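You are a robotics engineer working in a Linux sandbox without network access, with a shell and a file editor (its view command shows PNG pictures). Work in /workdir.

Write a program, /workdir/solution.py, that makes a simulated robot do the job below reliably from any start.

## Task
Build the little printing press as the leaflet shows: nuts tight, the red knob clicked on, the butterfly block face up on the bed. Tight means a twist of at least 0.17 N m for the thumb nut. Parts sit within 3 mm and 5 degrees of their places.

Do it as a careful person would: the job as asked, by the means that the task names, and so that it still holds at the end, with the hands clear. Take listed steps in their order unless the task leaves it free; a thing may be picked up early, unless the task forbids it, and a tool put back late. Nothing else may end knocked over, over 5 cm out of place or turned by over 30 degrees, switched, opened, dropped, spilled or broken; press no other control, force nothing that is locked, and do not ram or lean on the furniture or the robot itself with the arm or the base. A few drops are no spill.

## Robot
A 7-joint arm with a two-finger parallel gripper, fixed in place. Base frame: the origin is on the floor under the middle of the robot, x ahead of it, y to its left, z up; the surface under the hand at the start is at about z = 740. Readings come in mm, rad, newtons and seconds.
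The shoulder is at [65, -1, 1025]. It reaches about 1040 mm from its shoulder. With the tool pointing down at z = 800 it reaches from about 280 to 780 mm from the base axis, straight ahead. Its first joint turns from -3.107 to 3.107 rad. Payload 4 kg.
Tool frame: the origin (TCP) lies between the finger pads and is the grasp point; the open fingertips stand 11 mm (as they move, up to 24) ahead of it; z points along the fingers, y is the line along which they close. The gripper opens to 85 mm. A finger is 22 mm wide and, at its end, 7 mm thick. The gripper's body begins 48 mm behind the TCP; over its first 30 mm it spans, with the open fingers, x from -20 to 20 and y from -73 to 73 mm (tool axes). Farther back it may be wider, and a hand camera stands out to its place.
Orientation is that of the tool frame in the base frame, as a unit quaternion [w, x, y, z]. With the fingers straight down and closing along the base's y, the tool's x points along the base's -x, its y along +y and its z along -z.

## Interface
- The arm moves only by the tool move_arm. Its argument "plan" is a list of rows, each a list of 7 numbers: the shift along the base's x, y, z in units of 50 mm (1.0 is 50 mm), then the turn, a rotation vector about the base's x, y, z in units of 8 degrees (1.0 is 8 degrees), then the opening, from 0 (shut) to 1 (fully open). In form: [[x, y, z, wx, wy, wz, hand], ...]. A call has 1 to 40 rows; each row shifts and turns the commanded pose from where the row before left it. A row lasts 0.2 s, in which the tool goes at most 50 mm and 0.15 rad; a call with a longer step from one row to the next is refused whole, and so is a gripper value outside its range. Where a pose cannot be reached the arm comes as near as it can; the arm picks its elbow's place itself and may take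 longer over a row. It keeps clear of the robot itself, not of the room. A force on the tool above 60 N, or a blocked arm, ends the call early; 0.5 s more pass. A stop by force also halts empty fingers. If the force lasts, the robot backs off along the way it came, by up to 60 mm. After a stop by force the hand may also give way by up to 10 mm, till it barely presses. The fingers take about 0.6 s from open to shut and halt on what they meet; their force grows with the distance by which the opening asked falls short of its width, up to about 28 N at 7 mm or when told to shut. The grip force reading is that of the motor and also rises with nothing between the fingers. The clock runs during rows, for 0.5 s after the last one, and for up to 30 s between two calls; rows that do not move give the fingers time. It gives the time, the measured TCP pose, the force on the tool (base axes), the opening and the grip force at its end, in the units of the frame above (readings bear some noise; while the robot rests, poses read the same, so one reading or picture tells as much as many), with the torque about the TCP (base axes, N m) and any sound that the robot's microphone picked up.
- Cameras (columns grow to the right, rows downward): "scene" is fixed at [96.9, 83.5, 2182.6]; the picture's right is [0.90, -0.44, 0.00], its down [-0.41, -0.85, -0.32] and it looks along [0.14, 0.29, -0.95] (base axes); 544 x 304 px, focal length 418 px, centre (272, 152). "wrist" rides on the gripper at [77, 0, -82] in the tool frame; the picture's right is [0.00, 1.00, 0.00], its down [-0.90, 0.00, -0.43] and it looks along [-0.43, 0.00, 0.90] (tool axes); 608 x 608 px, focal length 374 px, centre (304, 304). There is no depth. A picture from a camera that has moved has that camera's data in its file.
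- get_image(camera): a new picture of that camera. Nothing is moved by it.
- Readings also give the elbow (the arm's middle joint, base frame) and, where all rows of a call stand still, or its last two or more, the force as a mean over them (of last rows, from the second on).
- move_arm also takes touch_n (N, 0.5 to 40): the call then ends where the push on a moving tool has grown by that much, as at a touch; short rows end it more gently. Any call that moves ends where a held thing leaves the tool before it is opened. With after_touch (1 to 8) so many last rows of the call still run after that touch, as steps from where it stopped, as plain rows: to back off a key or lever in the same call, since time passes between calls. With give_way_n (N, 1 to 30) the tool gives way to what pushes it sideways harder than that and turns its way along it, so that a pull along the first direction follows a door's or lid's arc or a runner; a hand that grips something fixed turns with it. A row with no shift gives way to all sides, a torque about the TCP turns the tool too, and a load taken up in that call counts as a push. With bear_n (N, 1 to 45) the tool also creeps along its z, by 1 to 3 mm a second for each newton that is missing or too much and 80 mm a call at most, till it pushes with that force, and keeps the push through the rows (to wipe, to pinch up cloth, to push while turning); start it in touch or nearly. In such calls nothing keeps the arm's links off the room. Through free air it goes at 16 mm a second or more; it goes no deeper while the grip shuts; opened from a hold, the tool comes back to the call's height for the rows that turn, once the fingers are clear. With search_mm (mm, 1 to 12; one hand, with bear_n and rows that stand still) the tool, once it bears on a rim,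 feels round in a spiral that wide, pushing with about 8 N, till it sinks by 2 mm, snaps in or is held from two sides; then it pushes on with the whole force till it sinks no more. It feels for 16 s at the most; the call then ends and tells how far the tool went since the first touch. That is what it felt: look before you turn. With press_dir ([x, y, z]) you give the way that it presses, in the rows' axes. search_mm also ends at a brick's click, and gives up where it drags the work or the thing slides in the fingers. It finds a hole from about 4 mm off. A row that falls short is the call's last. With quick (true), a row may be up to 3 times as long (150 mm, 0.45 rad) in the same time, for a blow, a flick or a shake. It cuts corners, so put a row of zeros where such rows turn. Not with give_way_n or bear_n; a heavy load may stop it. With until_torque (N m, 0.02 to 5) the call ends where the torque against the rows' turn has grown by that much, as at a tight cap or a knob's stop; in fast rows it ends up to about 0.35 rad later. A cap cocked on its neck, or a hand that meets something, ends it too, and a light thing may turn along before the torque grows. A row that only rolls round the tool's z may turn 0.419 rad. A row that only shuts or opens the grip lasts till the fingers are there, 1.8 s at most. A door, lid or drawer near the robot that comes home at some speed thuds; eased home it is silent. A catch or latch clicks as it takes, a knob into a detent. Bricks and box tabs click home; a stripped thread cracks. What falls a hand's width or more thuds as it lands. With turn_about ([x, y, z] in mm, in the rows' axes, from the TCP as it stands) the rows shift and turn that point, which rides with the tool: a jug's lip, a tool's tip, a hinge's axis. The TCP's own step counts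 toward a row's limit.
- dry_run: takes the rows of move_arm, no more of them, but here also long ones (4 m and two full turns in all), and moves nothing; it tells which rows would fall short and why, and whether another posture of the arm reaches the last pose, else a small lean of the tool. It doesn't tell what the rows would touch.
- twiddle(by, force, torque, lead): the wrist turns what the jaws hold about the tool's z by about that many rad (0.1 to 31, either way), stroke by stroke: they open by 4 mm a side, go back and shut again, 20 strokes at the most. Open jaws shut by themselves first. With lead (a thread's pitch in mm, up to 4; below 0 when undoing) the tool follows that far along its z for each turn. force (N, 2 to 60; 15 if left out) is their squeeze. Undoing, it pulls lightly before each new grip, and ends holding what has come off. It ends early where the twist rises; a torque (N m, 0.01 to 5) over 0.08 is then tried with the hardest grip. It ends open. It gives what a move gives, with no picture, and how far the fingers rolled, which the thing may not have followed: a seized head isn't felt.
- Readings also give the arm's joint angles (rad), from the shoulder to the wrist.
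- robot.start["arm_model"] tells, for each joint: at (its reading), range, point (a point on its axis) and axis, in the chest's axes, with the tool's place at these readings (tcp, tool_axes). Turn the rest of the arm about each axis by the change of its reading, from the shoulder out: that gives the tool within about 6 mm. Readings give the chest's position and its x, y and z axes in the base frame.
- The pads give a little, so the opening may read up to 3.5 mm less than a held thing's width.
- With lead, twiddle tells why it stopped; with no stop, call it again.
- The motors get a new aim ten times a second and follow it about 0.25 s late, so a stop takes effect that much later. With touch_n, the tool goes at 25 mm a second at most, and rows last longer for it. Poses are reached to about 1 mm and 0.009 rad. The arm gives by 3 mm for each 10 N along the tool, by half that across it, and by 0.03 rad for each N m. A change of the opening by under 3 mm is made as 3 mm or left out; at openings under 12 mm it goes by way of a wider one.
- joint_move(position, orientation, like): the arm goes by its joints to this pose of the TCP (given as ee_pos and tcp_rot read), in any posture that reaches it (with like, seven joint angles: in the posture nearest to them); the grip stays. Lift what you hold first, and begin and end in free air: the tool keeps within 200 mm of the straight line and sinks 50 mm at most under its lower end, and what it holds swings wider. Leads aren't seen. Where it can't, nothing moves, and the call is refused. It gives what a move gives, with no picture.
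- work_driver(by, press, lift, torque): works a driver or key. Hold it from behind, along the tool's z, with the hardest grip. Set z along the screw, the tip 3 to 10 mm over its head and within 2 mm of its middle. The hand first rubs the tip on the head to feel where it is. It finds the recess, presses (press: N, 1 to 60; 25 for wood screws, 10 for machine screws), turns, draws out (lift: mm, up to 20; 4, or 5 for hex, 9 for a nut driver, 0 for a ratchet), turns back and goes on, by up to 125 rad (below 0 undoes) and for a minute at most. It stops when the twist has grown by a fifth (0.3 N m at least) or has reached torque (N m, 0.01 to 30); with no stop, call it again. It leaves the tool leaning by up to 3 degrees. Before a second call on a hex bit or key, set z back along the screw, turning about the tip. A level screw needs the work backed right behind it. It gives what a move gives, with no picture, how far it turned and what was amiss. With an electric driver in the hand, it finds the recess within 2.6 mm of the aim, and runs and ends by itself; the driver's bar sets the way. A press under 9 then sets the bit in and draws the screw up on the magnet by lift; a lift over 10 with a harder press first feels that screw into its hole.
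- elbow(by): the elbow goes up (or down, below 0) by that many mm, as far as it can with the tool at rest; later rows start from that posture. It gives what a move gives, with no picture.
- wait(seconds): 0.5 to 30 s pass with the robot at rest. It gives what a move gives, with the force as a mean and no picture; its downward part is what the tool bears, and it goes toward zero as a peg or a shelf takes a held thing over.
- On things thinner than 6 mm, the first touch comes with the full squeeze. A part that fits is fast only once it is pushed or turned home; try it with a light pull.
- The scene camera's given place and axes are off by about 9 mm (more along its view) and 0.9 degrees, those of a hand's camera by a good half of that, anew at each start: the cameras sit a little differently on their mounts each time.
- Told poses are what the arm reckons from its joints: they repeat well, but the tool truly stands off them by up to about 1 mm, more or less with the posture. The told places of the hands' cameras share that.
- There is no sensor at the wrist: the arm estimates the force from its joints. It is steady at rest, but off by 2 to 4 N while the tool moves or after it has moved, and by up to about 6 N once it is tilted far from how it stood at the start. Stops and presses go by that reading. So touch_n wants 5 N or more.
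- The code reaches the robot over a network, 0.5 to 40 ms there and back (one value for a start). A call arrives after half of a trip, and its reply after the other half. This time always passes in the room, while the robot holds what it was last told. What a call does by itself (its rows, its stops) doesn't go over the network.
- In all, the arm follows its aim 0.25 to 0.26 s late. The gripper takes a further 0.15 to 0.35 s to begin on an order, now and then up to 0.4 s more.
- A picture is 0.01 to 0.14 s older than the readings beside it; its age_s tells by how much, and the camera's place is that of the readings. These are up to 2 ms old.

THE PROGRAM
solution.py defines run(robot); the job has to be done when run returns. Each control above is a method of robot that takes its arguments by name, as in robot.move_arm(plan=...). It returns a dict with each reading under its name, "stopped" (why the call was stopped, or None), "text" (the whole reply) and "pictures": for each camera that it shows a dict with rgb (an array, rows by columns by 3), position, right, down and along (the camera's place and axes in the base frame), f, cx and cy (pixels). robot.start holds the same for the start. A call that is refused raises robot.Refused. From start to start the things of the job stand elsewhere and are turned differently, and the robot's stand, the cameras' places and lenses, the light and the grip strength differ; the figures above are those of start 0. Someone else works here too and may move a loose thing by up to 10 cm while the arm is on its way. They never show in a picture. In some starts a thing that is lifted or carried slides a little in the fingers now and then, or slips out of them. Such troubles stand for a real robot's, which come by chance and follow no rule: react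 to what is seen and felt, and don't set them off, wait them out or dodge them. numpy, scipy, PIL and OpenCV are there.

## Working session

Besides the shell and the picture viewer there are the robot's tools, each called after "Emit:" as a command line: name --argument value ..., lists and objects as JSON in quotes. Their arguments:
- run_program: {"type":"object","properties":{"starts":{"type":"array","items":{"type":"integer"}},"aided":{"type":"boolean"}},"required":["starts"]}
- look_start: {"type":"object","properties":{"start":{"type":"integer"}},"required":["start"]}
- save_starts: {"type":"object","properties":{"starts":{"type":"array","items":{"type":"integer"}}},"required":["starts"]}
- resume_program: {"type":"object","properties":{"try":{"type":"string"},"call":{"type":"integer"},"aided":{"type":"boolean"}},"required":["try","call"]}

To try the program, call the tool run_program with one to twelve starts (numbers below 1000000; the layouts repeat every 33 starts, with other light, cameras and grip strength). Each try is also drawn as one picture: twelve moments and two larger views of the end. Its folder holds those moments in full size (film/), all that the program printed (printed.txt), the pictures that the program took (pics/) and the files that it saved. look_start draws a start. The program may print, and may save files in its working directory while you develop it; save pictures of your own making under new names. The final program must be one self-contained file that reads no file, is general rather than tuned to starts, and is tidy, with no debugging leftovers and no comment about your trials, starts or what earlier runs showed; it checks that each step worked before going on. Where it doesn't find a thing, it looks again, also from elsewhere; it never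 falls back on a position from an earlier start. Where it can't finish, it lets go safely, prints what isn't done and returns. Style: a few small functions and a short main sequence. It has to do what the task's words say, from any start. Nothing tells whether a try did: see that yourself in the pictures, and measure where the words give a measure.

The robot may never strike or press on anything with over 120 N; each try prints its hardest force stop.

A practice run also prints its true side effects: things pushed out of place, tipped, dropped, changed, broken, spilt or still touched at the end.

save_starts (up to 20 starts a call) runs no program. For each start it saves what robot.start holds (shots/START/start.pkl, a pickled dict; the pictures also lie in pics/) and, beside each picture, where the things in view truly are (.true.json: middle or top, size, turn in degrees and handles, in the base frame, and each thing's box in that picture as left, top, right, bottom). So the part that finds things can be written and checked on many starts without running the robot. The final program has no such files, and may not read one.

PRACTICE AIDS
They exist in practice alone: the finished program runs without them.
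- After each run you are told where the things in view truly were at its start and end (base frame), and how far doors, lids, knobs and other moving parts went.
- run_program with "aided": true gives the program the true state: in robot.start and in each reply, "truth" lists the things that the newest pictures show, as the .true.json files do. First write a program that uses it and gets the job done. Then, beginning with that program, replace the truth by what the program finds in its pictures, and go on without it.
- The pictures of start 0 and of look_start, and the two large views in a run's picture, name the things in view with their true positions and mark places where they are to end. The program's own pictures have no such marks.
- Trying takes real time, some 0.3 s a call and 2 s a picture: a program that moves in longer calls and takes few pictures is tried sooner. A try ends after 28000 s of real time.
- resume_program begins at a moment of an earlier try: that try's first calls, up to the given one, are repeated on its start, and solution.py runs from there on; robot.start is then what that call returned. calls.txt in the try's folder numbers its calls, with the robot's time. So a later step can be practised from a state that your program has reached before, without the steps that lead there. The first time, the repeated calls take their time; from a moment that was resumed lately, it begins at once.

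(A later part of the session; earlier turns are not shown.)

```bash
cd /workdir && cat src/30_arm.py src/40_fit.py src/50_cell.py
```

```text
# ---------------------------------------------------------------- the arm

SHOULDER = np.array([60.0, 0.0, 1025.0])
UPPER_ARM, FOREARM, WRIST_TO_TCP = 420.8, 314.3, 309.5


class Trouble(Exception):
    pass


def bearing(point):
    return heading(point - SHOULDER)


def down(head, lean=0.0):
    """The tool pointing down with the camera's side towards `head`, the fingers leaning that way by `lean`."""
    return pose(turn=Z * head) @ pose(turn=X * 180) @ pose(turn=Y * lean)


def posture(T):
    """With the elbow up: the distance from shoulder to wrist, and the angles of the last three joints."""
    w = T[:3, 3] - WRIST_TO_TCP * T[:3, 2] - SHOULDER
    d, side = norm(w), unit(np.cross(Z, w))
    bend = np.arccos(np.clip((UPPER_ARM ** 2 + d ** 2 - FOREARM ** 2) / (2 * UPPER_ARM * d), -1, 1))
    forearm = unit(w - UPPER_ARM / d * (np.cos(bend) * w + np.sin(bend) * np.cross(w, side)))
    hinge = unit(np.cross(forearm, T[:3, 2]))
    return d, angle(hinge, side), angle(forearm, T[:3, 2]), heading((-hinge @ T[:3, 1], hinge @ T[:3, 0]))


def reachable(T):
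    span, twist, flex, roll = posture(T)
    return 250 < span < 723.5 and twist < 100 and 15 < flex < 110 and abs(roll) < 160


def polar(T):
    """Bearing, radius, height, tilt and roll: a straight line in these keeps the last joint off its stop."""
    local = pose(turn=-Z * bearing(T[:3, 3])) @ T
    tilt, roll = swing(-Z, local[:3, 2]), posture(T)[3]
    spin = heading((pose(turn=-tilt) @ local)[:3, 0])
    radius = norm((T[:3, 3] - SHOULDER)[:2])
    return np.r_[bearing(T[:3, 3]), radius, T[2, 3], tilt[:2], roll + (spin - roll + 180) % 360 - 180]


def arc(A, B):
    a, b = polar(A), polar(B)
    count = 1 + int(max(np.abs(b - a) / (4, 40, 40, 7, 7, 7)))
    return [pose((*SHOULDER[:2], 0), Z * c[0]) @ pose((c[1], 0, c[2]), (c[3], c[4], 0)) @ down(c[5])
            for c in np.linspace(a, b, count + 1)[1:]]


class Arm:
    """T is the tool's measured pose, aim the commanded one, from which the rows count."""

    def __init__(self, robot):
        self.robot, self.opening, self.heard = robot, 85.0, ""
        self.read(robot.start)
        self.aim = self.T

    def read(self, reply):
        self.reply, self.heard = reply, self.heard + str(reply.get("heard") or "")
        self.T = pose(reply["ee_pos"], Rotation.from_quat(np.roll(reply["tcp_rot"], -1)).as_matrix())
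        return reply

    def fail(self, why):
        self.aim = self.T
        raise Trouble(why)

    def send(self, steps, expected="as much as was asked", **options):
        """Runs the rows; tells whether the expected kind of stop ended them."""
        plan = [[*map(float, step / (50, 50, 50, 8, 8, 8)), float(self.opening) / 85] for step in steps]
        for i in range(0, len(plan), 40):
            reply = self.read(self.robot.move_arm(plan=plan[i:i + 40], **options))
            if "out of reach" in reply["text"] or reply["stopped"] and expected not in reply["stopped"]:
                self.fail(reply["stopped"] or "a pose is out of reach")
            if reply["stopped"]:
                return True
        return False

    def rows(self, path, step):
        for B in path:
            d, self.aim = offset(self.aim, B), B
            count = 1 + int(max(norm(d[:3]) / step, norm(d[3:]) / 8.4))
            yield from [d / count] * count

    def follow(self, path, step=40.0, rest=0):
        """Moves through the poses in free air; where it ends off the last one, goes there from where it stands."""
        for _ in range(3):
            self.send([*self.rows(path, step)] + [np.zeros(6)] * rest)
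            lag = offset(self.aim, self.T)
            if norm(lag[:3]) < (2.5 if rest else 6) and norm(lag[3:]) < 4:
                self.aim = nudge(self.aim, lag / 4)
                return
            note("LAG", np.round(lag, 1), rest)
            self.aim, path, step, rest = self.T if rest else self.aim, path[-1:], 10, 2
        self.fail("the arm didn't get to its aim")

    def shift(self, by, step=10):
        self.follow([pose(by) @ self.aim], step)

    def push(self, by, force):
        """Moves straight on till the tool meets the force; tells whether it did."""
        count = 1 + int(norm(by) / 40)
        touched = self.send([np.r_[by / count, O]] * count, touch_n=force)
        self.aim = pose(unit(by) * (unit(by) @ offset(self.aim, self.T)[:3]) if touched else by) @ self.aim
        return touched

    def feel(self, way):
        """Bears that way on a rim and feels round for the hole."""
        self.send([np.zeros(6)] * 3, expected="", bear_n=9, search_mm=3, press_dir=way.tolist())
        self.aim = self.T

    def wipe(self, by):
        """Moves sideways while it bears down."""
        self.send([np.r_[by / 12, O]] * 12, expected="", bear_n=8, press_dir=[0, 0, -1])
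        self.aim = self.T

    def grip(self, opening):
        self.opening = min(opening, 85)
        self.send([np.zeros(6)] * 3)
        return self.reply["opening"]

    def screw(self, at, by, torque):
        """Turns the nut there on and rolls the wrist back; gives the turn and whether the torque was reached."""
        self.follow([pose(at) @ down(heading(self.aim[:3, 0]))], step=8, rest=1)
        reply = self.read(self.robot.twiddle(by=float(by), lead=1, torque=torque))
        note("twiddle", round(by, 1), torque, reply["fingers rolled"], np.round(self.T[:3, 3] - at, 1), (reply["stopped"] or "")[:30], self.heard)
        self.aim, self.opening = self.T, reply["opening"]
        if self.opening < NUT.grip or norm(self.T[:3, 3] - at) > 6:
            self.fail("the fingers lost a thumb nut")
        rolls = np.linspace(0, np.degrees(0.8 - reply["joint angles"][6]), 4)[1:]
        self.follow([self.aim @ pose(turn=-Z * roll) for roll in rolls], rest=1)
        return reply["fingers rolled"], "torque" in (reply["stopped"] or "")

    def wound(self):
        """Whether the arm has got into a posture in which a joint may run into its stop."""
        return abs(self.reply["joint angles"][2]) > 1.2 or abs(self.reply["joint angles"][4]) > 2.2

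    def unwind(self, T):
        """Goes to a pose close by with the elbow up, where the arm finds a way to."""
        like = np.radians([bearing(T[:3, 3]), 20, 0, 85, 0, 80, posture(T)[3]])
        turn = np.roll(Rotation.from_matrix(T[:3, :3]).as_quat(), 1)
        with suppress(self.robot.Refused):
            self.read(self.robot.joint_move(position=T[:3, 3].tolist(), orientation=turn.tolist(), like=like.tolist()))
        self.aim = self.T
# ---------------------------------------------------------------- fitting shapes to pictures


def sample(image, uv):
    uv = uv.astype(np.float32)
    return cv2.remap(image, uv[..., 0], uv[..., 1], cv2.INTER_LINEAR, borderMode=cv2.BORDER_REPLICATE)


class View:
    """A picture, with the camera's pose put right by `skew`; `free` marks what the hand leaves clear."""

    def __init__(self, picture, skew=np.eye(4), opening=None):
        self.f, self.centre = picture["f"], np.array([picture["cx"], picture["cy"]]) - 0.5
        turn = Rotation.from_matrix(np.array([picture[k] for k in ("right", "down", "along")]).T)
        self.told = pose(picture["position"], turn.as_matrix())
        self.T, self.tool = self.told @ skew, self.told @ inv(MOUNT)
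        self.image = cv2.GaussianBlur(picture["rgb"].astype(np.float32), (0, 0), 0.7)
        self.covers = [] if opening is None else [(jaws(round(opening)), self.tool)]
        self.free = np.pad(self.beside(self.covers)[4:-4, 4:-4], 4)

    def beside(self, bodies):
        """Which pixels show none of the bodies."""
        clear = np.ones(self.image.shape[:2], np.uint8)
        for shape, T in bodies:
            for solid in shape.solids:
                cv2.fillConvexPoly(clear, cv2.convexHull(np.int32(self.pixels(apply(T, solid)).clip(-9999, 9999))), 0)
        return cv2.erode(clear, np.ones((11, 11)))

    @cached_property
    def strokes(self):
        """For eight directions, how much (in percent) each pixel speaks for or against an edge that runs that way."""
        light = 20 + cv2.blur(self.image.mean(2), (9, 9))[..., None]
        gx, gy = (cv2.Sobel(self.image, -1, *d) / 8 / light for d in ((1, 0), (0, 1)))
        xx, xy, yy = (gx * gx).sum(2), (gx * gy).sum(2), (gy * gy).sum(2)
        maps = (np.maximum((yy - xx) * np.cos(a) - 2 * xy * np.sin(a), 0) ** 2 / (xx + yy + 1e-9) / (xx + yy + 0.06 ** 2)
                for a in np.arange(8, dtype=np.float32) * np.pi / 4)
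        maps = (cv2.GaussianBlur(cv2.dilate(m, np.ones((3, 3))), (0, 0), 1) - 0.3 for m in maps)
        return np.array([np.int8(np.rint(100 * m) * self.free) for m in maps])

    def shows(self, points):
        return sample(self.free, self.pixels(points)) > 0

    def pixels(self, points):
        c = apply(inv(self.T), points)
        return self.centre + self.f * c[..., :2] / np.maximum(c[..., 2:], 1)

    def outline(self, shape, T, covers=()):
        """Which edge points of the shape show in this picture."""
        eye = self.T[:3, 3]
        index = shape.edges(apply(inv(T), eye))
        uv = self.pixels(apply(T, shape.points[index]))
        index = index[((uv > 5) & (uv < np.array(self.image.shape[1::-1]) - 6)).all(1)]
        for other, U in [*self.covers, *covers]:
            index = index[~other.hides(apply(inv(U) @ T, shape.points[index]), apply(inv(U), eye))]
        return index

    def match(self, points, steps, reach):
        """For edge points: their normals in the picture, the way to the real edge, its strength, their length."""
        uv = self.pixels(points)
        along = self.pixels(points + steps) - uv
        length, along = norm(along, axis=1), unit(along)
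        normal = along[:, ::-1] * (1, -1)
        t = np.arange(-np.ceil(2 * reach) - 1.5, np.ceil(2 * reach) + 2, 0.5)
        line = uv[:, None] + t[:, None] * normal[:, None]
        profile = sum(sample(self.image, line + k * along[:, None]) for k in (-1.5, 0, 1.5)) / 3
        g = norm(profile[:, 2:] - profile[:, :-2], axis=2) / (20 + profile.mean((1, 2)))[:, None]
        before, g, after, t = g[:, :-2], g[:, 1:-1], g[:, 2:], t[2:-2]
        strength = g ** 2 / (g ** 2 + 0.08 ** 2) * (g >= after) * (g > before)
        best = np.arange(len(g)), np.argmax(strength * g ** 0.25 * np.exp(-0.5 * (t / reach) ** 2), axis=1)
        fine = (before - after)[best] / np.minimum((before + after - 2 * g)[best], -1e-6)
        return normal, t[best[1]] + 0.25 * np.clip(fine, -1, 1), strength[best], np.minimum(length, 6)


def edge_equations(view, shape, T, index, reach, focus):
    """How the picture's edges would move with the shape (6 columns) and with the camera on its mount (6 more)."""
    points = apply(T, shape.points[index])
    normal, gap, strength, length = view.match(points, shape.steps[index] @ T[:3, :3].T, reach)
    if focus is not None:
        length *= 0.03 + 1 / (1 + (norm(points - focus, axis=1) / 35) ** 4)
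    c = apply(inv(view.T), points)
    g = np.c_[normal, -(normal * c[:, :2]).sum(1) / c[:, 2]] * view.f / c[:, 2:]
    w = g @ view.T[:3, :3].T
    return np.c_[w, np.radians(np.cross(points - T[:3, 3], w)), -g, -np.radians(np.cross(c, g)), gap, strength, length]


def fit(shape, T, views, spread, reaches=(5, 3, 2, 1.5, 1, 1), covers=(), frame=np.eye(4), focus=None, mount=False):
    """Moves the shape onto the pictures' edges; gives its pose and the share of its edges that were found.

    `spread` is how far it may be from T along and about the frame's axes. With `mount` the views are put right too.
    """
    prior, into = T, np.kron(np.eye(2), frame[:3, :3].T) / np.array(spread)[:, None]
    stiff = np.diag(np.r_[np.zeros(6), np.full(6, 1 if mount else 1e12)])
    stiff[:6, :6] = into.T @ into
    for n, reach in enumerate(reaches):
        if n % 2 == 0:
            shown = [view.outline(shape, T, covers) for view in views]
        rows = [edge_equations(v, shape, T, index, reach, focus) for v, index in zip(views, shown) if len(index)]
        if not rows:
            return T, 0.0
        A, gap, strength, length = np.split(np.concatenate(rows), (12, 13, 14), axis=1)
        x, pull = np.zeros((12, 1)), stiff @ np.r_[offset(T, prior), np.zeros(6)][:, None]
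        for _ in range(4):
            w = strength * length / 4 / (1 + ((A @ x - gap) / (0.6 * reach)) ** 2)
            x = np.linalg.solve(A.T @ (A * w) + stiff, A.T @ (w * gap) + pull)
        T = nudge(T, x[:6, 0])
        for view in views if mount else ():
            view.T = view.T @ pose(x[6:9, 0], x[9:, 0])
    return T, float((strength * length * np.exp(-0.5 * (A @ x - gap) ** 2)).sum() / length.sum())


def scan(shape, poses, shifts, views, most=60):
    """How well the pictures' edges bear out each of the poses at each of the shifts."""
    score = np.zeros((len(poses), len(shifts)))
    for view in views:
        moves, (_, rows, columns) = np.float32(shifts @ view.T[:3, :3]).T[:, None], view.strokes.shape
        for row, T in zip(score, poses):
            index = shape.edges(apply(inv(T), view.T[:3, 3]))
            stride = 1 + len(index) // most
            points, steps = apply(T, shape.points[index[::stride]]), shape.steps[index[::stride]] @ T[:3, :3].T
            along = view.pixels(points + steps) - view.pixels(points)
            way = np.int32(np.round(heading(along.T) / 22.5))[:, None] % 8
            x, y, z = np.float32(apply(inv(view.T), points)).T[..., None] + moves
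            u, v = (np.int32(np.clip(view.f * c / np.maximum(z, 1) + float(middle + 0.5), 0, size - 1))
                    for c, middle, size in zip((x, y), view.centre, (columns, rows)))
            length = np.float32(stride * np.minimum(norm(along, axis=1), 12))
            row += length @ view.strokes.ravel()[(way * rows + v) * columns + u]
    return score / (100 * len(views))


def seek(shape, poses, shifts, views, spread, covers=(), most=60, frame=np.eye(4)):
    """The best of the poses and shifts, fitted; and the share of its edges that were found."""
    score = scan(shape, poses, shifts, views, most)
    i, j = np.unravel_index(score.argmax(), score.shape)
    return fit(shape, pose(shifts[j]) @ poses[i], views, spread, (4, 3, 2, 1.5, 1, 1), covers, frame)
# ---------------------------------------------------------------- the work place

CRUISE = 897.0
CLOSE_IN = (14, 10, 8, 6, 4, 3, 2, 2, 1.5, 1, 1, 1)
ROUND_THE_BASE = ((260, -140, 0), (230, -90, -15), (300, -45, 20), (230, 0, -15), (300, 45, 20), (230, 90, -15), (260, 140, 0))


def viewpoint(target, distance, head, lean):
    """The tool's pose that shows the target in the part of the picture that the fingers leave free."""
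    camera = down(head, lean) @ MOUNT
    return pose(target - apply(camera, distance * unit(np.array([0, -0.15, 1])))) @ down(head, lean)


class Cell:
    """The arm, its camera, and what is known of the things on the table."""

    def __init__(self, robot):
        self.robot, self.arm, self.skew = robot, Arm(robot), np.eye(4)
        self.board, self.wood, self.base = None, None, None
        self.ground, self.leaflet, self.things = [], [], []
        self.hold = None

    def bodies(self, but=None):
        return solids(thing for thing in [self.base, *self.things] if thing and thing is not but)

    def holds(self):
        return self.arm.reply["opening"] > self.hold.width - 6

    def loose(self):
        return [thing for thing in self.things if thing.place is None]

    def built(self, at):
        return next((t for t in self.things if t.place is not None and np.allclose(t.place[:3, 3], at)), None)

    def topside(self, kind, T):
        """A nut or a bar looks the same either way up, so its top is taken to be where it was.

        One that is first seen on its side has tipped off the board, and its top faces away from there.
        """
        at = apply(inv(self.board), T[:3, 3])
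        tops = [t.T[:3, 2] for t in self.things if t.kind is kind and apart(t.T, T) < 20 and abs(t.T[:3, 2] @ T[:3, 2]) > 0.7]
        top = tops[0] if tops else Z + self.board[:3, :3] @ unit((at - at.clip(BOARD.low, BOARD.high)) * (1, 1, 0)) / 2
        return T @ OVER if kind in (NUT, BAR) and top @ T[:3, 2] < 0 else T

    def room(self, tool, opening, but=None, enough=12.0):
        return clearance(hand(round(opening)), tool, self.ground + self.leaflet + self.bodies(but), enough)

    def set_board(self, T):
        self.board, self.ground = T, [(shape, T) for shape in (TABLE, BOARD, CRADLES)]

    def set_base(self, T):
        for thing in self.things:
            if thing.place is not None:
                thing.T = T @ inv(self.base.T) @ thing.T
        self.base.T = T

    def raised(self, T, level=CRUISE):
        """The pose lifted till the hand and what it holds pass over everything, and drawn in to stay within reach."""
        points = np.r_[hand(0).corners, hand(85).corners]
        if self.hold:
            points = np.r_[points, apply(self.hold.T, self.hold.kind.shape.corners)]
        for _ in range(100):
            T = pose(Z * max(0, level - apply(T, points)[:, 2].min())) @ T
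            span, _, flex, _ = posture(T)
            if span < 723.5 and flex < 112:
                break
            T = nudge(T, np.r_[-3 * unit((T[:3, 3] - SHOULDER) * (1, 1, 0)), swing(T[:3, 2], -Z) / 20 * (flex >= 112)])
        return T

    def travel(self, goal, opening=0):
        """Up, over and slowly down; the fingers go to their opening on the way over."""
        arm = self.arm
        if arm.wound():
            with suppress(Trouble):
                arm.follow([self.raised(arm.aim, CRUISE + 90)])
            arm.unwind(arm.aim)
        if apart(self.raised(arm.aim), arm.aim) > 3:
            arm.follow([self.raised(arm.aim)])
        arm.opening = opening
        over = self.raised(goal)
        arm.follow(arc(arm.aim, over), rest=2 * np.allclose(over, goal))
        if not np.allclose(over, goal):
            arm.follow([goal], step=13, rest=2)

    def snap(self):
        picture = self.robot.get_image(camera="wrist")["pictures"]["wrist"]
        return View(picture, self.skew, self.arm.reply["opening"])

    def look(self, target, distance, turn=0, lean=0):
        """A picture of the target, from as near the wished turn and lean as the arm gets."""
        choices = product(range(-90, 91, 15), range(-20, 51, 5), (0, 40, 80))
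        for dt, dl, dd in sorted(choices, key=lambda d: abs(d[0]) + 2 * abs(d[1]) + d[2]):
            T = viewpoint(target, distance + dd, bearing(target) + turn + dt, lean + dl)
            if reachable(T) and self.room(T, 85, enough=20) >= 20:
                self.travel(T, 85)
                return self.snap()
        raise Trouble("a place can't be looked at")

    def sweep(self, turn):
        """Pictures of the whole board and the table round it."""
        row = range(-360, 361, 180)
        places = [(x, -100, 0) for x in row] + [(x, 110, 0) for x in row[::-1]]
        return [self.look(apply(self.board, at), 330, turn, 10) for at in places]

    def area(self, things=()):
        """Points on whatever a loose part may lie on."""
        points = apply(self.board, grid(np.arange(-500, 500, 2), np.arange(-204, 280, 2), 0))
        return relief(points, self.ground + solids(things))

    def find_base(self, views):
        seen = [thing for spot in islice(spots(BASE, BLACK, views, self.wood, self.area()[20:190, 90:-90]), 3)
                for thing in locate(BASE, spot, views, self.ground[:2], [])]
        if not seen:
            raise Trouble("the base wasn't found")
        return max(seen, key=lambda thing: thing.merit)

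    def explore(self, turn):
        """Finds the board, the base and the leaflet, and how the camera sits on its mount."""
        scene = self.robot.get_image(camera="scene")["pictures"]["scene"]
        self.set_board(guess_board([View(scene), self.snap()]))
        self.arm.unwind(pose(self.arm.T[:3, 3]) @ down(bearing(self.arm.T[:3, 3])))
        views = self.sweep(turn)
        self.set_board(find_board(self.board, views))
        self.wood, self.leaflet = board_colour(self.board, views), [(LEAFLET, find_leaflet(self.board, views))]
        self.base = self.find_base(views)
        views += [self.look(apply(self.base.T, Z * 60), *how) for how in ROUND_THE_BASE]
        level = resting(BASE, Z, heading(self.base.T[:3, 0]), self.base.T[:3, 3] * (1, 1, 0) + Z * BOARD_TOP)
        self.base.T, quality = fit(BASE.shape, level, views, (20, 20, 0.01, 0.01, 0.01, 10), CLOSE_IN, mount=True)
        note("calibration", round(quality, 2))
        if quality < 0.55:
            raise Trouble("the base wasn't seen well")
        self.skew = inv(views[0].told) @ views[0].T
        self.set_board(find_board(self.board, views[:10]))
        self.leaflet = [(LEAFLET, find_leaflet(self.board, views[:10]))]
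        return views

    def take_stock(self, views):
        """Finds the parts that are not yet built in."""
        press = [self.base] + [thing for thing in self.things if thing.place is not None]
        wanted = [kind for kind, at in STEPS if not self.built(at)]
        found = find_parts(wanted, views, self.wood, self.area(press), self.ground, self.leaflet, press)
        self.things = press[1:] + [Thing(thing.kind, self.topside(thing.kind, thing.T)) for thing in found]
        note("found", len(self.things))

    def survey(self, turn):
        views = self.sweep(turn)
        T, quality = fit(BASE.shape, self.base.T, views, LEVEL, covers=self.bodies(self.base))
        if quality < 0.5:
            parts = [apply(t.place, solid) for t in self.things if t.place is not None for solid in t.kind.shape.solids]
            poses = [self.base.T @ pose(turn=Z * a) for a in range(-36, 37, 3)]
            T, quality = seek(Shape(BASE.shape.solids + parts, spacing=4), poses, lattice(111, 111, 3), views, LEVEL, most=120)
        if quality < 0.4:
            raise Trouble("the base wasn't found")
        self.set_base(T)
        self.take_stock(views)
```

```bash
cd /workdir && cat src/60_plan.py src/80_main.py; cat /tmp/all.txt
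```

```text
# ---------------------------------------------------------------- choosing grasps

FACES = np.r_[np.eye(3), -np.eye(3)]


def back(tool, distance):
    return tool @ pose(-Z * distance)


def opening_for(width):
    return min(width + 14, 85)


def within_reach(tool):
    return tool[2, 2] < -0.45 and reachable(tool) and reachable(back(tool, 45))


def strain(tool):
    """Grows as the wrist comes near the end of its roll, or near lying straight."""
    _, _, flex, roll = posture(tool)
    return abs(roll) / 60 + max(30 - flex, 0) / 5


def leeway(cell, thing, tool, width):
    """How much room the hand has, up to 6 mm, to come in open and to shut there; below zero where it can't."""
    if not within_reach(tool) or cell.room(tool, width, thing, 1) < 0.8:
        return -1
    others = cell.bodies(thing) + cell.leaflet + cell.ground[2:]
    return min(clearance(hand(opening_for(width)), back(tool, d), others, 7.5) for d in (0, 20, 45)) - 1.5


def way_in(kind, base):
    """The direction from which a part goes into its place."""
    return base[:3, 0] if kind is KNOB else Z


def ways_to_build(kind, grip, goal):
    """The poses in which the part fills its place and that the arm reaches with this grasp."""
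    hover = pose(way_in(kind, goal) * (kind.entry + 20))
    targets = [goal @ spin for spin in kind.spins]
    return [T for T in targets if within_reach(T @ grip) and reachable(hover @ T @ grip)]


def plan_build(cell, thing, T, goal):
    """The best grasp that takes the part from the pose T into its place, and the pose that it gets there."""
    kind, options = thing.kind, []
    for grip in kind.grasps if T[2, 2] > 0.995 else ():
        targets = ways_to_build(kind, grip, goal)
        room = leeway(cell, thing, T @ grip, kind.grip) if targets else -1
        options += [(strain(U @ grip) + strain(T @ grip) / 2 - 30 * U[2, 2] - room, grip, U) for U in targets if room > 0]
    for _, grip, target in sorted(options, key=lambda option: option[0]):
        if cell.room(target @ grip, kind.grip + 6, thing, 1) > -0.5:
            return grip, target
    return None


def free_spots(cell, thing):
    """The places on the board with most room round them, at an easy reach."""
    points = apply(cell.board, grid(np.arange(-400, 401, 5), np.arange(-175, 176, 5), 0))
    rise = relief(points, cell.ground + cell.bodies(thing))[..., 2] - BOARD_TOP
    gap, wide = (5 * cv2.distanceTransform(np.uint8(flat), cv2.DIST_L2, 5) for flat in (abs(rise) < 1, rise < 45))
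    stretch = abs(norm((points - SHOULDER)[..., :2], axis=2) - 520)
    score = np.minimum(gap, wide - 30).clip(max=70) - stretch / 20 - np.maximum(stretch - 140, 0)
    score[gap < thing.kind.size / 3] = -999
    for _ in range(5):
        best = points.reshape(-1, 3)[score.argmax()]
        score[norm(points - best, axis=2) < 50] = -999
        yield best


def places(cell, thing, grip, width, rest):
    """Free places at which the hand can leave the part lying as in the pose `rest`."""
    for at, yaw in product(free_spots(cell, thing), sorted(range(-180, 180, 30), key=abs)):
        T = pose(at, Z * (bearing(at) + yaw - heading((rest @ grip)[:3, 0]))) @ rest
        if (within_reach(T @ grip) and clearance(thing.kind.shape, T, cell.bodies(thing) + cell.ground[2:], 15) >= 15
                and leeway(cell, thing, T @ grip, width) > 4):
            yield T


def pinches(kind, T):
    """The grasps within reach for a part that lies in the pose T, each with its width and its drawbacks."""
    up = T[2, :3]
    for (point, closing, width), side, lean in product(kind.pinches, SIDES, range(-60, 61, 5)):
        approach = apply(pose(turn=closing * lean), unit(closing * (up @ closing) - up))
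        if abs(up @ closing) < 0.45 and within_reach(T @ grasp(point, closing * side, approach, width, 0)):
            cost = (lean / 20) ** 2 + 10 * abs(up @ closing) + norm(point) / 10 + 3 * (width != kind.grip)
            for depth, aside in product((12, 8, 5, 3, 1, -1), (0, -3, 3, -6, 6)):
                grip = grasp(point, closing * side, approach, width, depth) @ pose(X * aside)
                yield grip, width, cost + abs(aside) / 3 + 0.8 * max(6 - depth, 0)


def fits(kind, grip, width):
    """Whether only the pads touch the part in this grasp."""
    return clearance(jaws(width + 5), back(grip, -5), [(kind.shape, np.eye(4))], 2) > 1.5


def grounded(kind, T, level):
    return pose(Z * (level - apply(T, kind.shape.corners)[:, 2].min())) @ T


def settled(kind, T):
    """The pose in which a part comes to lie that is let go on the board in the pose T."""
    up = max(FACES, key=lambda up: T[2, :3] @ up)
    return upright(kind, grounded(kind, nudge(T, np.r_[O, swing(T[:3, :3] @ up, Z)]), BOARD_TOP))


def ways_to_lay(kind, grip, width, least):
    """Poses more upright than `least` in which this grasp can leave the part on level ground, with their drawbacks."""
    for flat in (resting(kind, up, 0, O) for up in FACES if up[2] > least):
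        closing, approach = (flat @ grip)[:3, 1:3].T
        tilt = np.clip(angle(approach, -Z) - 25, 0, kind.tips * (flat[2, 2] > 0.9))
        if abs(closing[2]) < 0.1 and angle(approach, -Z) - tilt < 63:
            rest = grounded(kind, pose(turn=unit(swing(approach, -Z)) * tilt) @ flat, 0)
            drop = max(1.2 - apply(rest @ grip, hand(width).corners)[:, 2].min(), 0)
            if drop < 3.5:
                yield pose(Z * drop) @ rest, drop + (angle(rest[:3, :3] @ grip[:3, 2], -Z) / 25) ** 2 - 100 * flat[2, 2]


def shifts(cell, thing, T, least):
    """Grasps that lift the part from the pose T, with poses to lay it down in that are more upright than `least`."""
    kind, ground = thing.kind, relief(T[:3, 3] + lattice(15, 15, 15), cell.ground[:2])[:, 2].min()
    options = [(cost + more, grip, width, rest) for grip, width, cost in pinches(kind, T)
               if apply(T @ grip, jaws(width).corners)[:, 2].min() > ground + 1
               for rest, more in ways_to_lay(kind, grip, width, least)]
    tried = []
    for _, grip, width, rest in sorted(options, key=lambda option: option[0]):
        turns = np.r_[grip[:3, 1:3], rest[:3, 1:3]]
        if not any(np.allclose(turns, old) for old in tried):
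            if fits(kind, grip, width) and leeway(cell, thing, T @ grip, width) > 0:
                tried.append(turns)
                yield grip, width, rest


def plan_shift(cell, thing, T, goal, least=-2):
    """A grasp, its width, and a free place to set the part down at, from where it can be righted or built in."""
    for grip, width, rest in islice(shifts(cell, thing, T, least), 12):
        for place in islice(places(cell, thing, grip, width, rest), 16):
            lying = settled(thing.kind, place)
            if plan_build(cell, thing, lying, goal) or plan_shift(cell, thing, lying, goal, lying[2, 2] + 0.5):
                return grip, width, place
    return None


def plan_drag(cell, thing):
    """The shut hand's pose on top of a part, and the way to slide the part that gives it most room."""
    shape, T, others = thing.kind.shape, thing.T, cell.bodies(thing) + cell.leaflet + cell.ground[2:]

    def gain(way):
        at = apply(inv(cell.board), T[:3, 3] + way)
        gaps = np.array([clearance(shape, pose(way * k) @ T, others, 30) for k in (0.1, 0.3, 0.6, 1)])
        return (gaps.sum() + 3 * gaps.min() + min(apart(pose(way) @ T, cell.base.T), 200) / 5
                - 3 * norm((at - at.clip(BOARD.low + 30, BOARD.high - 30))[:2]))
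    ways = sorted((pose(turn=Z * a)[:3, 0] * 50 for a in range(0, 360, 15)), key=gain, reverse=True)
    tops = relief(apply(T, [point for point, _, _ in thing.kind.pinches]), [(shape, T)])
    for way, lean, top, turn in product(ways[:5], (0, 15, -15, 30, 45), tops[tops[:, 2] > 1], (0, 45, -45, 90, -90, 135, -135)):
        tool = back(pose(top) @ down(bearing(top) + turn, lean), fingertip(0))
        if all(within_reach(U) and cell.room(U, 0, thing, 2) > 1.5 for U in (tool, pose(Z * 30) @ tool, pose(way) @ tool)):
            return tool, way
    raise Trouble(f"the {thing.kind.name} can't be taken")
# ---------------------------------------------------------------- the main sequence

TURNS = (0, 35, -35, 15, -15)


def prepare(cell):
    """Finds the base and the parts; where that fails, looks again with the hand turned."""
    for turn in TURNS:
        with suppress(Trouble, cell.robot.Refused):
            views = cell.explore(turn)
            cell.base.T = front(cell, views)
            return cell.take_stock(views)
    raise Trouble("the base wasn't found")


def persist(cell, kind, at):
    """Does a step; after a mishap, frees the hand, looks the table over, and does it again."""
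    for turn in (None, *TURNS, *TURNS):
        save_state(cell, len(cell.things) - len(cell.loose()))
        try:
            if turn is not None:
                put_back(cell)
                cell.survey(turn)
            return build(cell, kind, at)
        except (Trouble, cell.robot.Refused) as trouble:
            why = str(trouble)
            note("TROUBLE", kind.name, why)
    raise Trouble(why)


def inspect(cell):
    """Looks at the finished press and reports any part that is out of its place."""
    views = [cell.look(apply(cell.base.T, Z * 80), 250, turn) for turn in (-60, 0, 60)]
    see_base(cell, views)
    for thing in cell.things:
        if not in_place(cell, thing, views) and not seated(cell, thing):
            print(f"Not sure: a {thing.kind.name} isn't seen in its place.")


def run(robot):
    cell, steps = Cell(robot), list(STEPS)
    try:
        prepare(cell)
        while steps:
            persist(cell, *steps[0])
            steps.pop(0)
        inspect(cell)
    except (Trouble, robot.Refused) as trouble:
        print(f"Stopped: {trouble}. Not done:", ", ".join(kind.name for kind, _ in steps) or "the last look")
        with suppress(Trouble, robot.Refused):
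            put_back(cell)
    with suppress(Trouble, robot.Refused):
        cell.arm.follow([cell.raised(cell.arm.aim, CRUISE + 60)])
024_start206 37 38 unclear []
024_start198 35 47 unclear []
024_start206 245 14 unclear []
024_start198 228 11 unclear []
024_start210 35 44 unclear []
024_start213 35 39 unclear []
024_start213 344 4 unclear []
024_start210 173 12 unclear []
024_start216 35 44 unclear [('thumb nut', 0.46, 19)] ('MISS', 'side frame', [25.0, 182.0, 11.0], 81)
024_start219 35 55 unclear [('butterfly block', 0.58, 162)]
024_start216 129 31 unclear []
024_start219 250 17 unclear [('butterfly block', 0.6, 159)]
024_start223 35 26 unclear []
024_start221 35 39 unclear []
024_start223 132 21 unclear []
024_start221 254 17 unclear []
024_start227 34 36 unclear []
024_start225 36 62 unclear [('drive roller', 0.6, 101), ('butterfly block', 0.57, 107), ('bearing block', 0.59, 63), ('thumb nut', 0.57, 39)]
024_start227 67 23 unclear []
024_start225 69 45 unclear [('butterfly block', 0.58, 105), ('bearing block', 0.59, 51), ('thumb nut', 0.59, 47), ('thumb nut', 0.57, 39)]
025_start239 35 65 unclear [('butterfly block', 0.6, 138)]
025_start242 35 27 unclear []
025_start239 88 22 unclear [('drive roller', 0.47, 48)]
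025_start245 35 34 unclear []
025_start245 317 18 unclear []
025_start249 35 47 unclear [('thumb nut', 0.5, 24)] ('MISS', 'side frame', [25.0, 182.0, 11.0], 81)
025_start249 229 12 unclear []
025_start252 35 25 unclear []
025_start256 35 28 unclear []
025_start259 35 25 unclear []
025_start259 147 22 unclear []
025_start260 35 39 unclear []
025_start261 35 37 unclear []
025_start260 131 25 unclear []
025_start261 409 8 unclear []
028_start264 35 50 unclear []
028_start264 134 28 unclear []
028_start272 37 57 unclear []
028_start272 314 11 unclear []
025_start263 35 189 unclear [('bed', 0.58, 249)]
025_start263 497 9 unclear []
028_start273 35 57 unclear []
028_start274 35 56 unclear []
028_start278 35 57 unclear []
028_start274 226 28 unclear []
028_start281 34 57 unclear []
028_start281 477 8 unclear []
028_start282 35 80 unclear []
028_start284 35 68 unclear []
028_start291 35 75 unclear []
028_start284 88 46 unclear []
028_start291 154 38 unclear []
028_start292 35 69 unclear []
029_start265 35 56 unclear []
028_start292 187 26 unclear []
029_start265 134 53 unclear [('bridge bar', 0.47, 37)] ('MISS', 'bridge bar', [258.0, -24.0, 5.0], 1) ('FALSE', 'bridge bar', [224.0, -45.0, -2.0], 0.47, 37)
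029_start266 35 51 unclear []
029_start266 69 44 unclear []
029_start268 35 56 unclear []
029_start268 90 55 unclear []
029_start280 36 53 unclear []
029_start267 35 233 unclear [('bed', 0.51, 177)]
029_start280 70 32 unclear []
029_start267 297 13 unclear []
029_start283 35 60 unclear []
029_start286 36 75 unclear [('drive roller', 0.52, 81)]
029_start283 117 46 unclear []
029_start286 117 39 unclear []
029_start290 35 61 unclear []
029_start288 35 86 unclear [('drive roller', 0.51, 77)]
029_start290 133 33 unclear []
029_start288 91 44 unclear []
029_start295 35 56 unclear []
029_start295 91 43 unclear [] ('MISS', 'side frame', [-77.0, 2.0, 46.0], 29)
031_start297 35 50 unclear []
031_start298 36 62 unclear []
031_start297 69 35 unclear []
031_start297 193 31 unclear []
031_start297 299 20 unclear []
031_start299 35 50 unclear []
031_start299 236 19 unclear []
031_start298 135 146 unclear [('bed', 0.45, 39), ('thumb nut', 0.63, 18)] ('MISS', 'press bed', [148.0, 13.0, 4.0], 0) ('MISS', 'thumb nut', [337.0, 83.0, 6.0], 0) ('FALSE', 'bed', [345.0, 97.0, 12.0], 0.45, 39) ('FALSE', 'thumb nut', [450.0, -262.0, 3.0], 0.63, 18)
031_start299 322 15 unclear []
031_start299 358 16 unclear []
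031_start298 232 32 unclear []
031_start298 711 20 unclear []
031_start300 35 57 unclear []
031_start301 35 52 unclear []
031_start300 182 27 unclear []
031_start300 275 16 unclear []
031_start301 130 28 unclear []
031_start300 453 9 unclear []
031_start301 242 34 unclear [('bearing block', 0.52, 16)] ('MISS', 'bearing block', [33.0, 0.0, 104.0], 90) ('FALSE', 'bearing block', [-464.0, 99.0, 1.0], 0.52, 16)
031_start301 274 40 unclear [('bearing block', 0.47, 21)] ('MISS', 'bearing block', [33.0, 0.0, 104.0], 90) ('FALSE', 'bearing block', [342.0, -103.0, 7.0], 0.47, 21)
031_start302 35 191 unclear [('bed', 0.49, 102), ('drive roller', 0.57, 88), ('bearing block', 0.59, 46), ('bearing block', 0.54, 30)] ('MISS', 'press bed', [139.0, -16.0, 4.0], 0) ('FALSE', 'bed', [137.0, -2.0, 3.0], 0.49, 102)
031_start302 266 20 unclear [('knob', 0.56, 56)]
031_start303 35 142 unclear [('bed', 0.43, 81)] ('MISS', 'press bed', [-149.0, -32.0, 4.0], 0) ('FALSE', 'bed', [-143.0, -13.0, 4.0], 0.43, 81)
031_start303 347 7 unclear []
031_start302 387 10 unclear [('knob', 0.54, 51)]
031_start303 495 10 unclear [('thumb nut', 0.56, 30)]
031_start302 424 12 unclear []
031_start303 527 5 unclear []
031_start304 35 37 unclear []
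031_start306 35 42 unclear []
031_start306 214 21 unclear []
031_start306 248 16 unclear []
031_start306 414 11 unclear []
```

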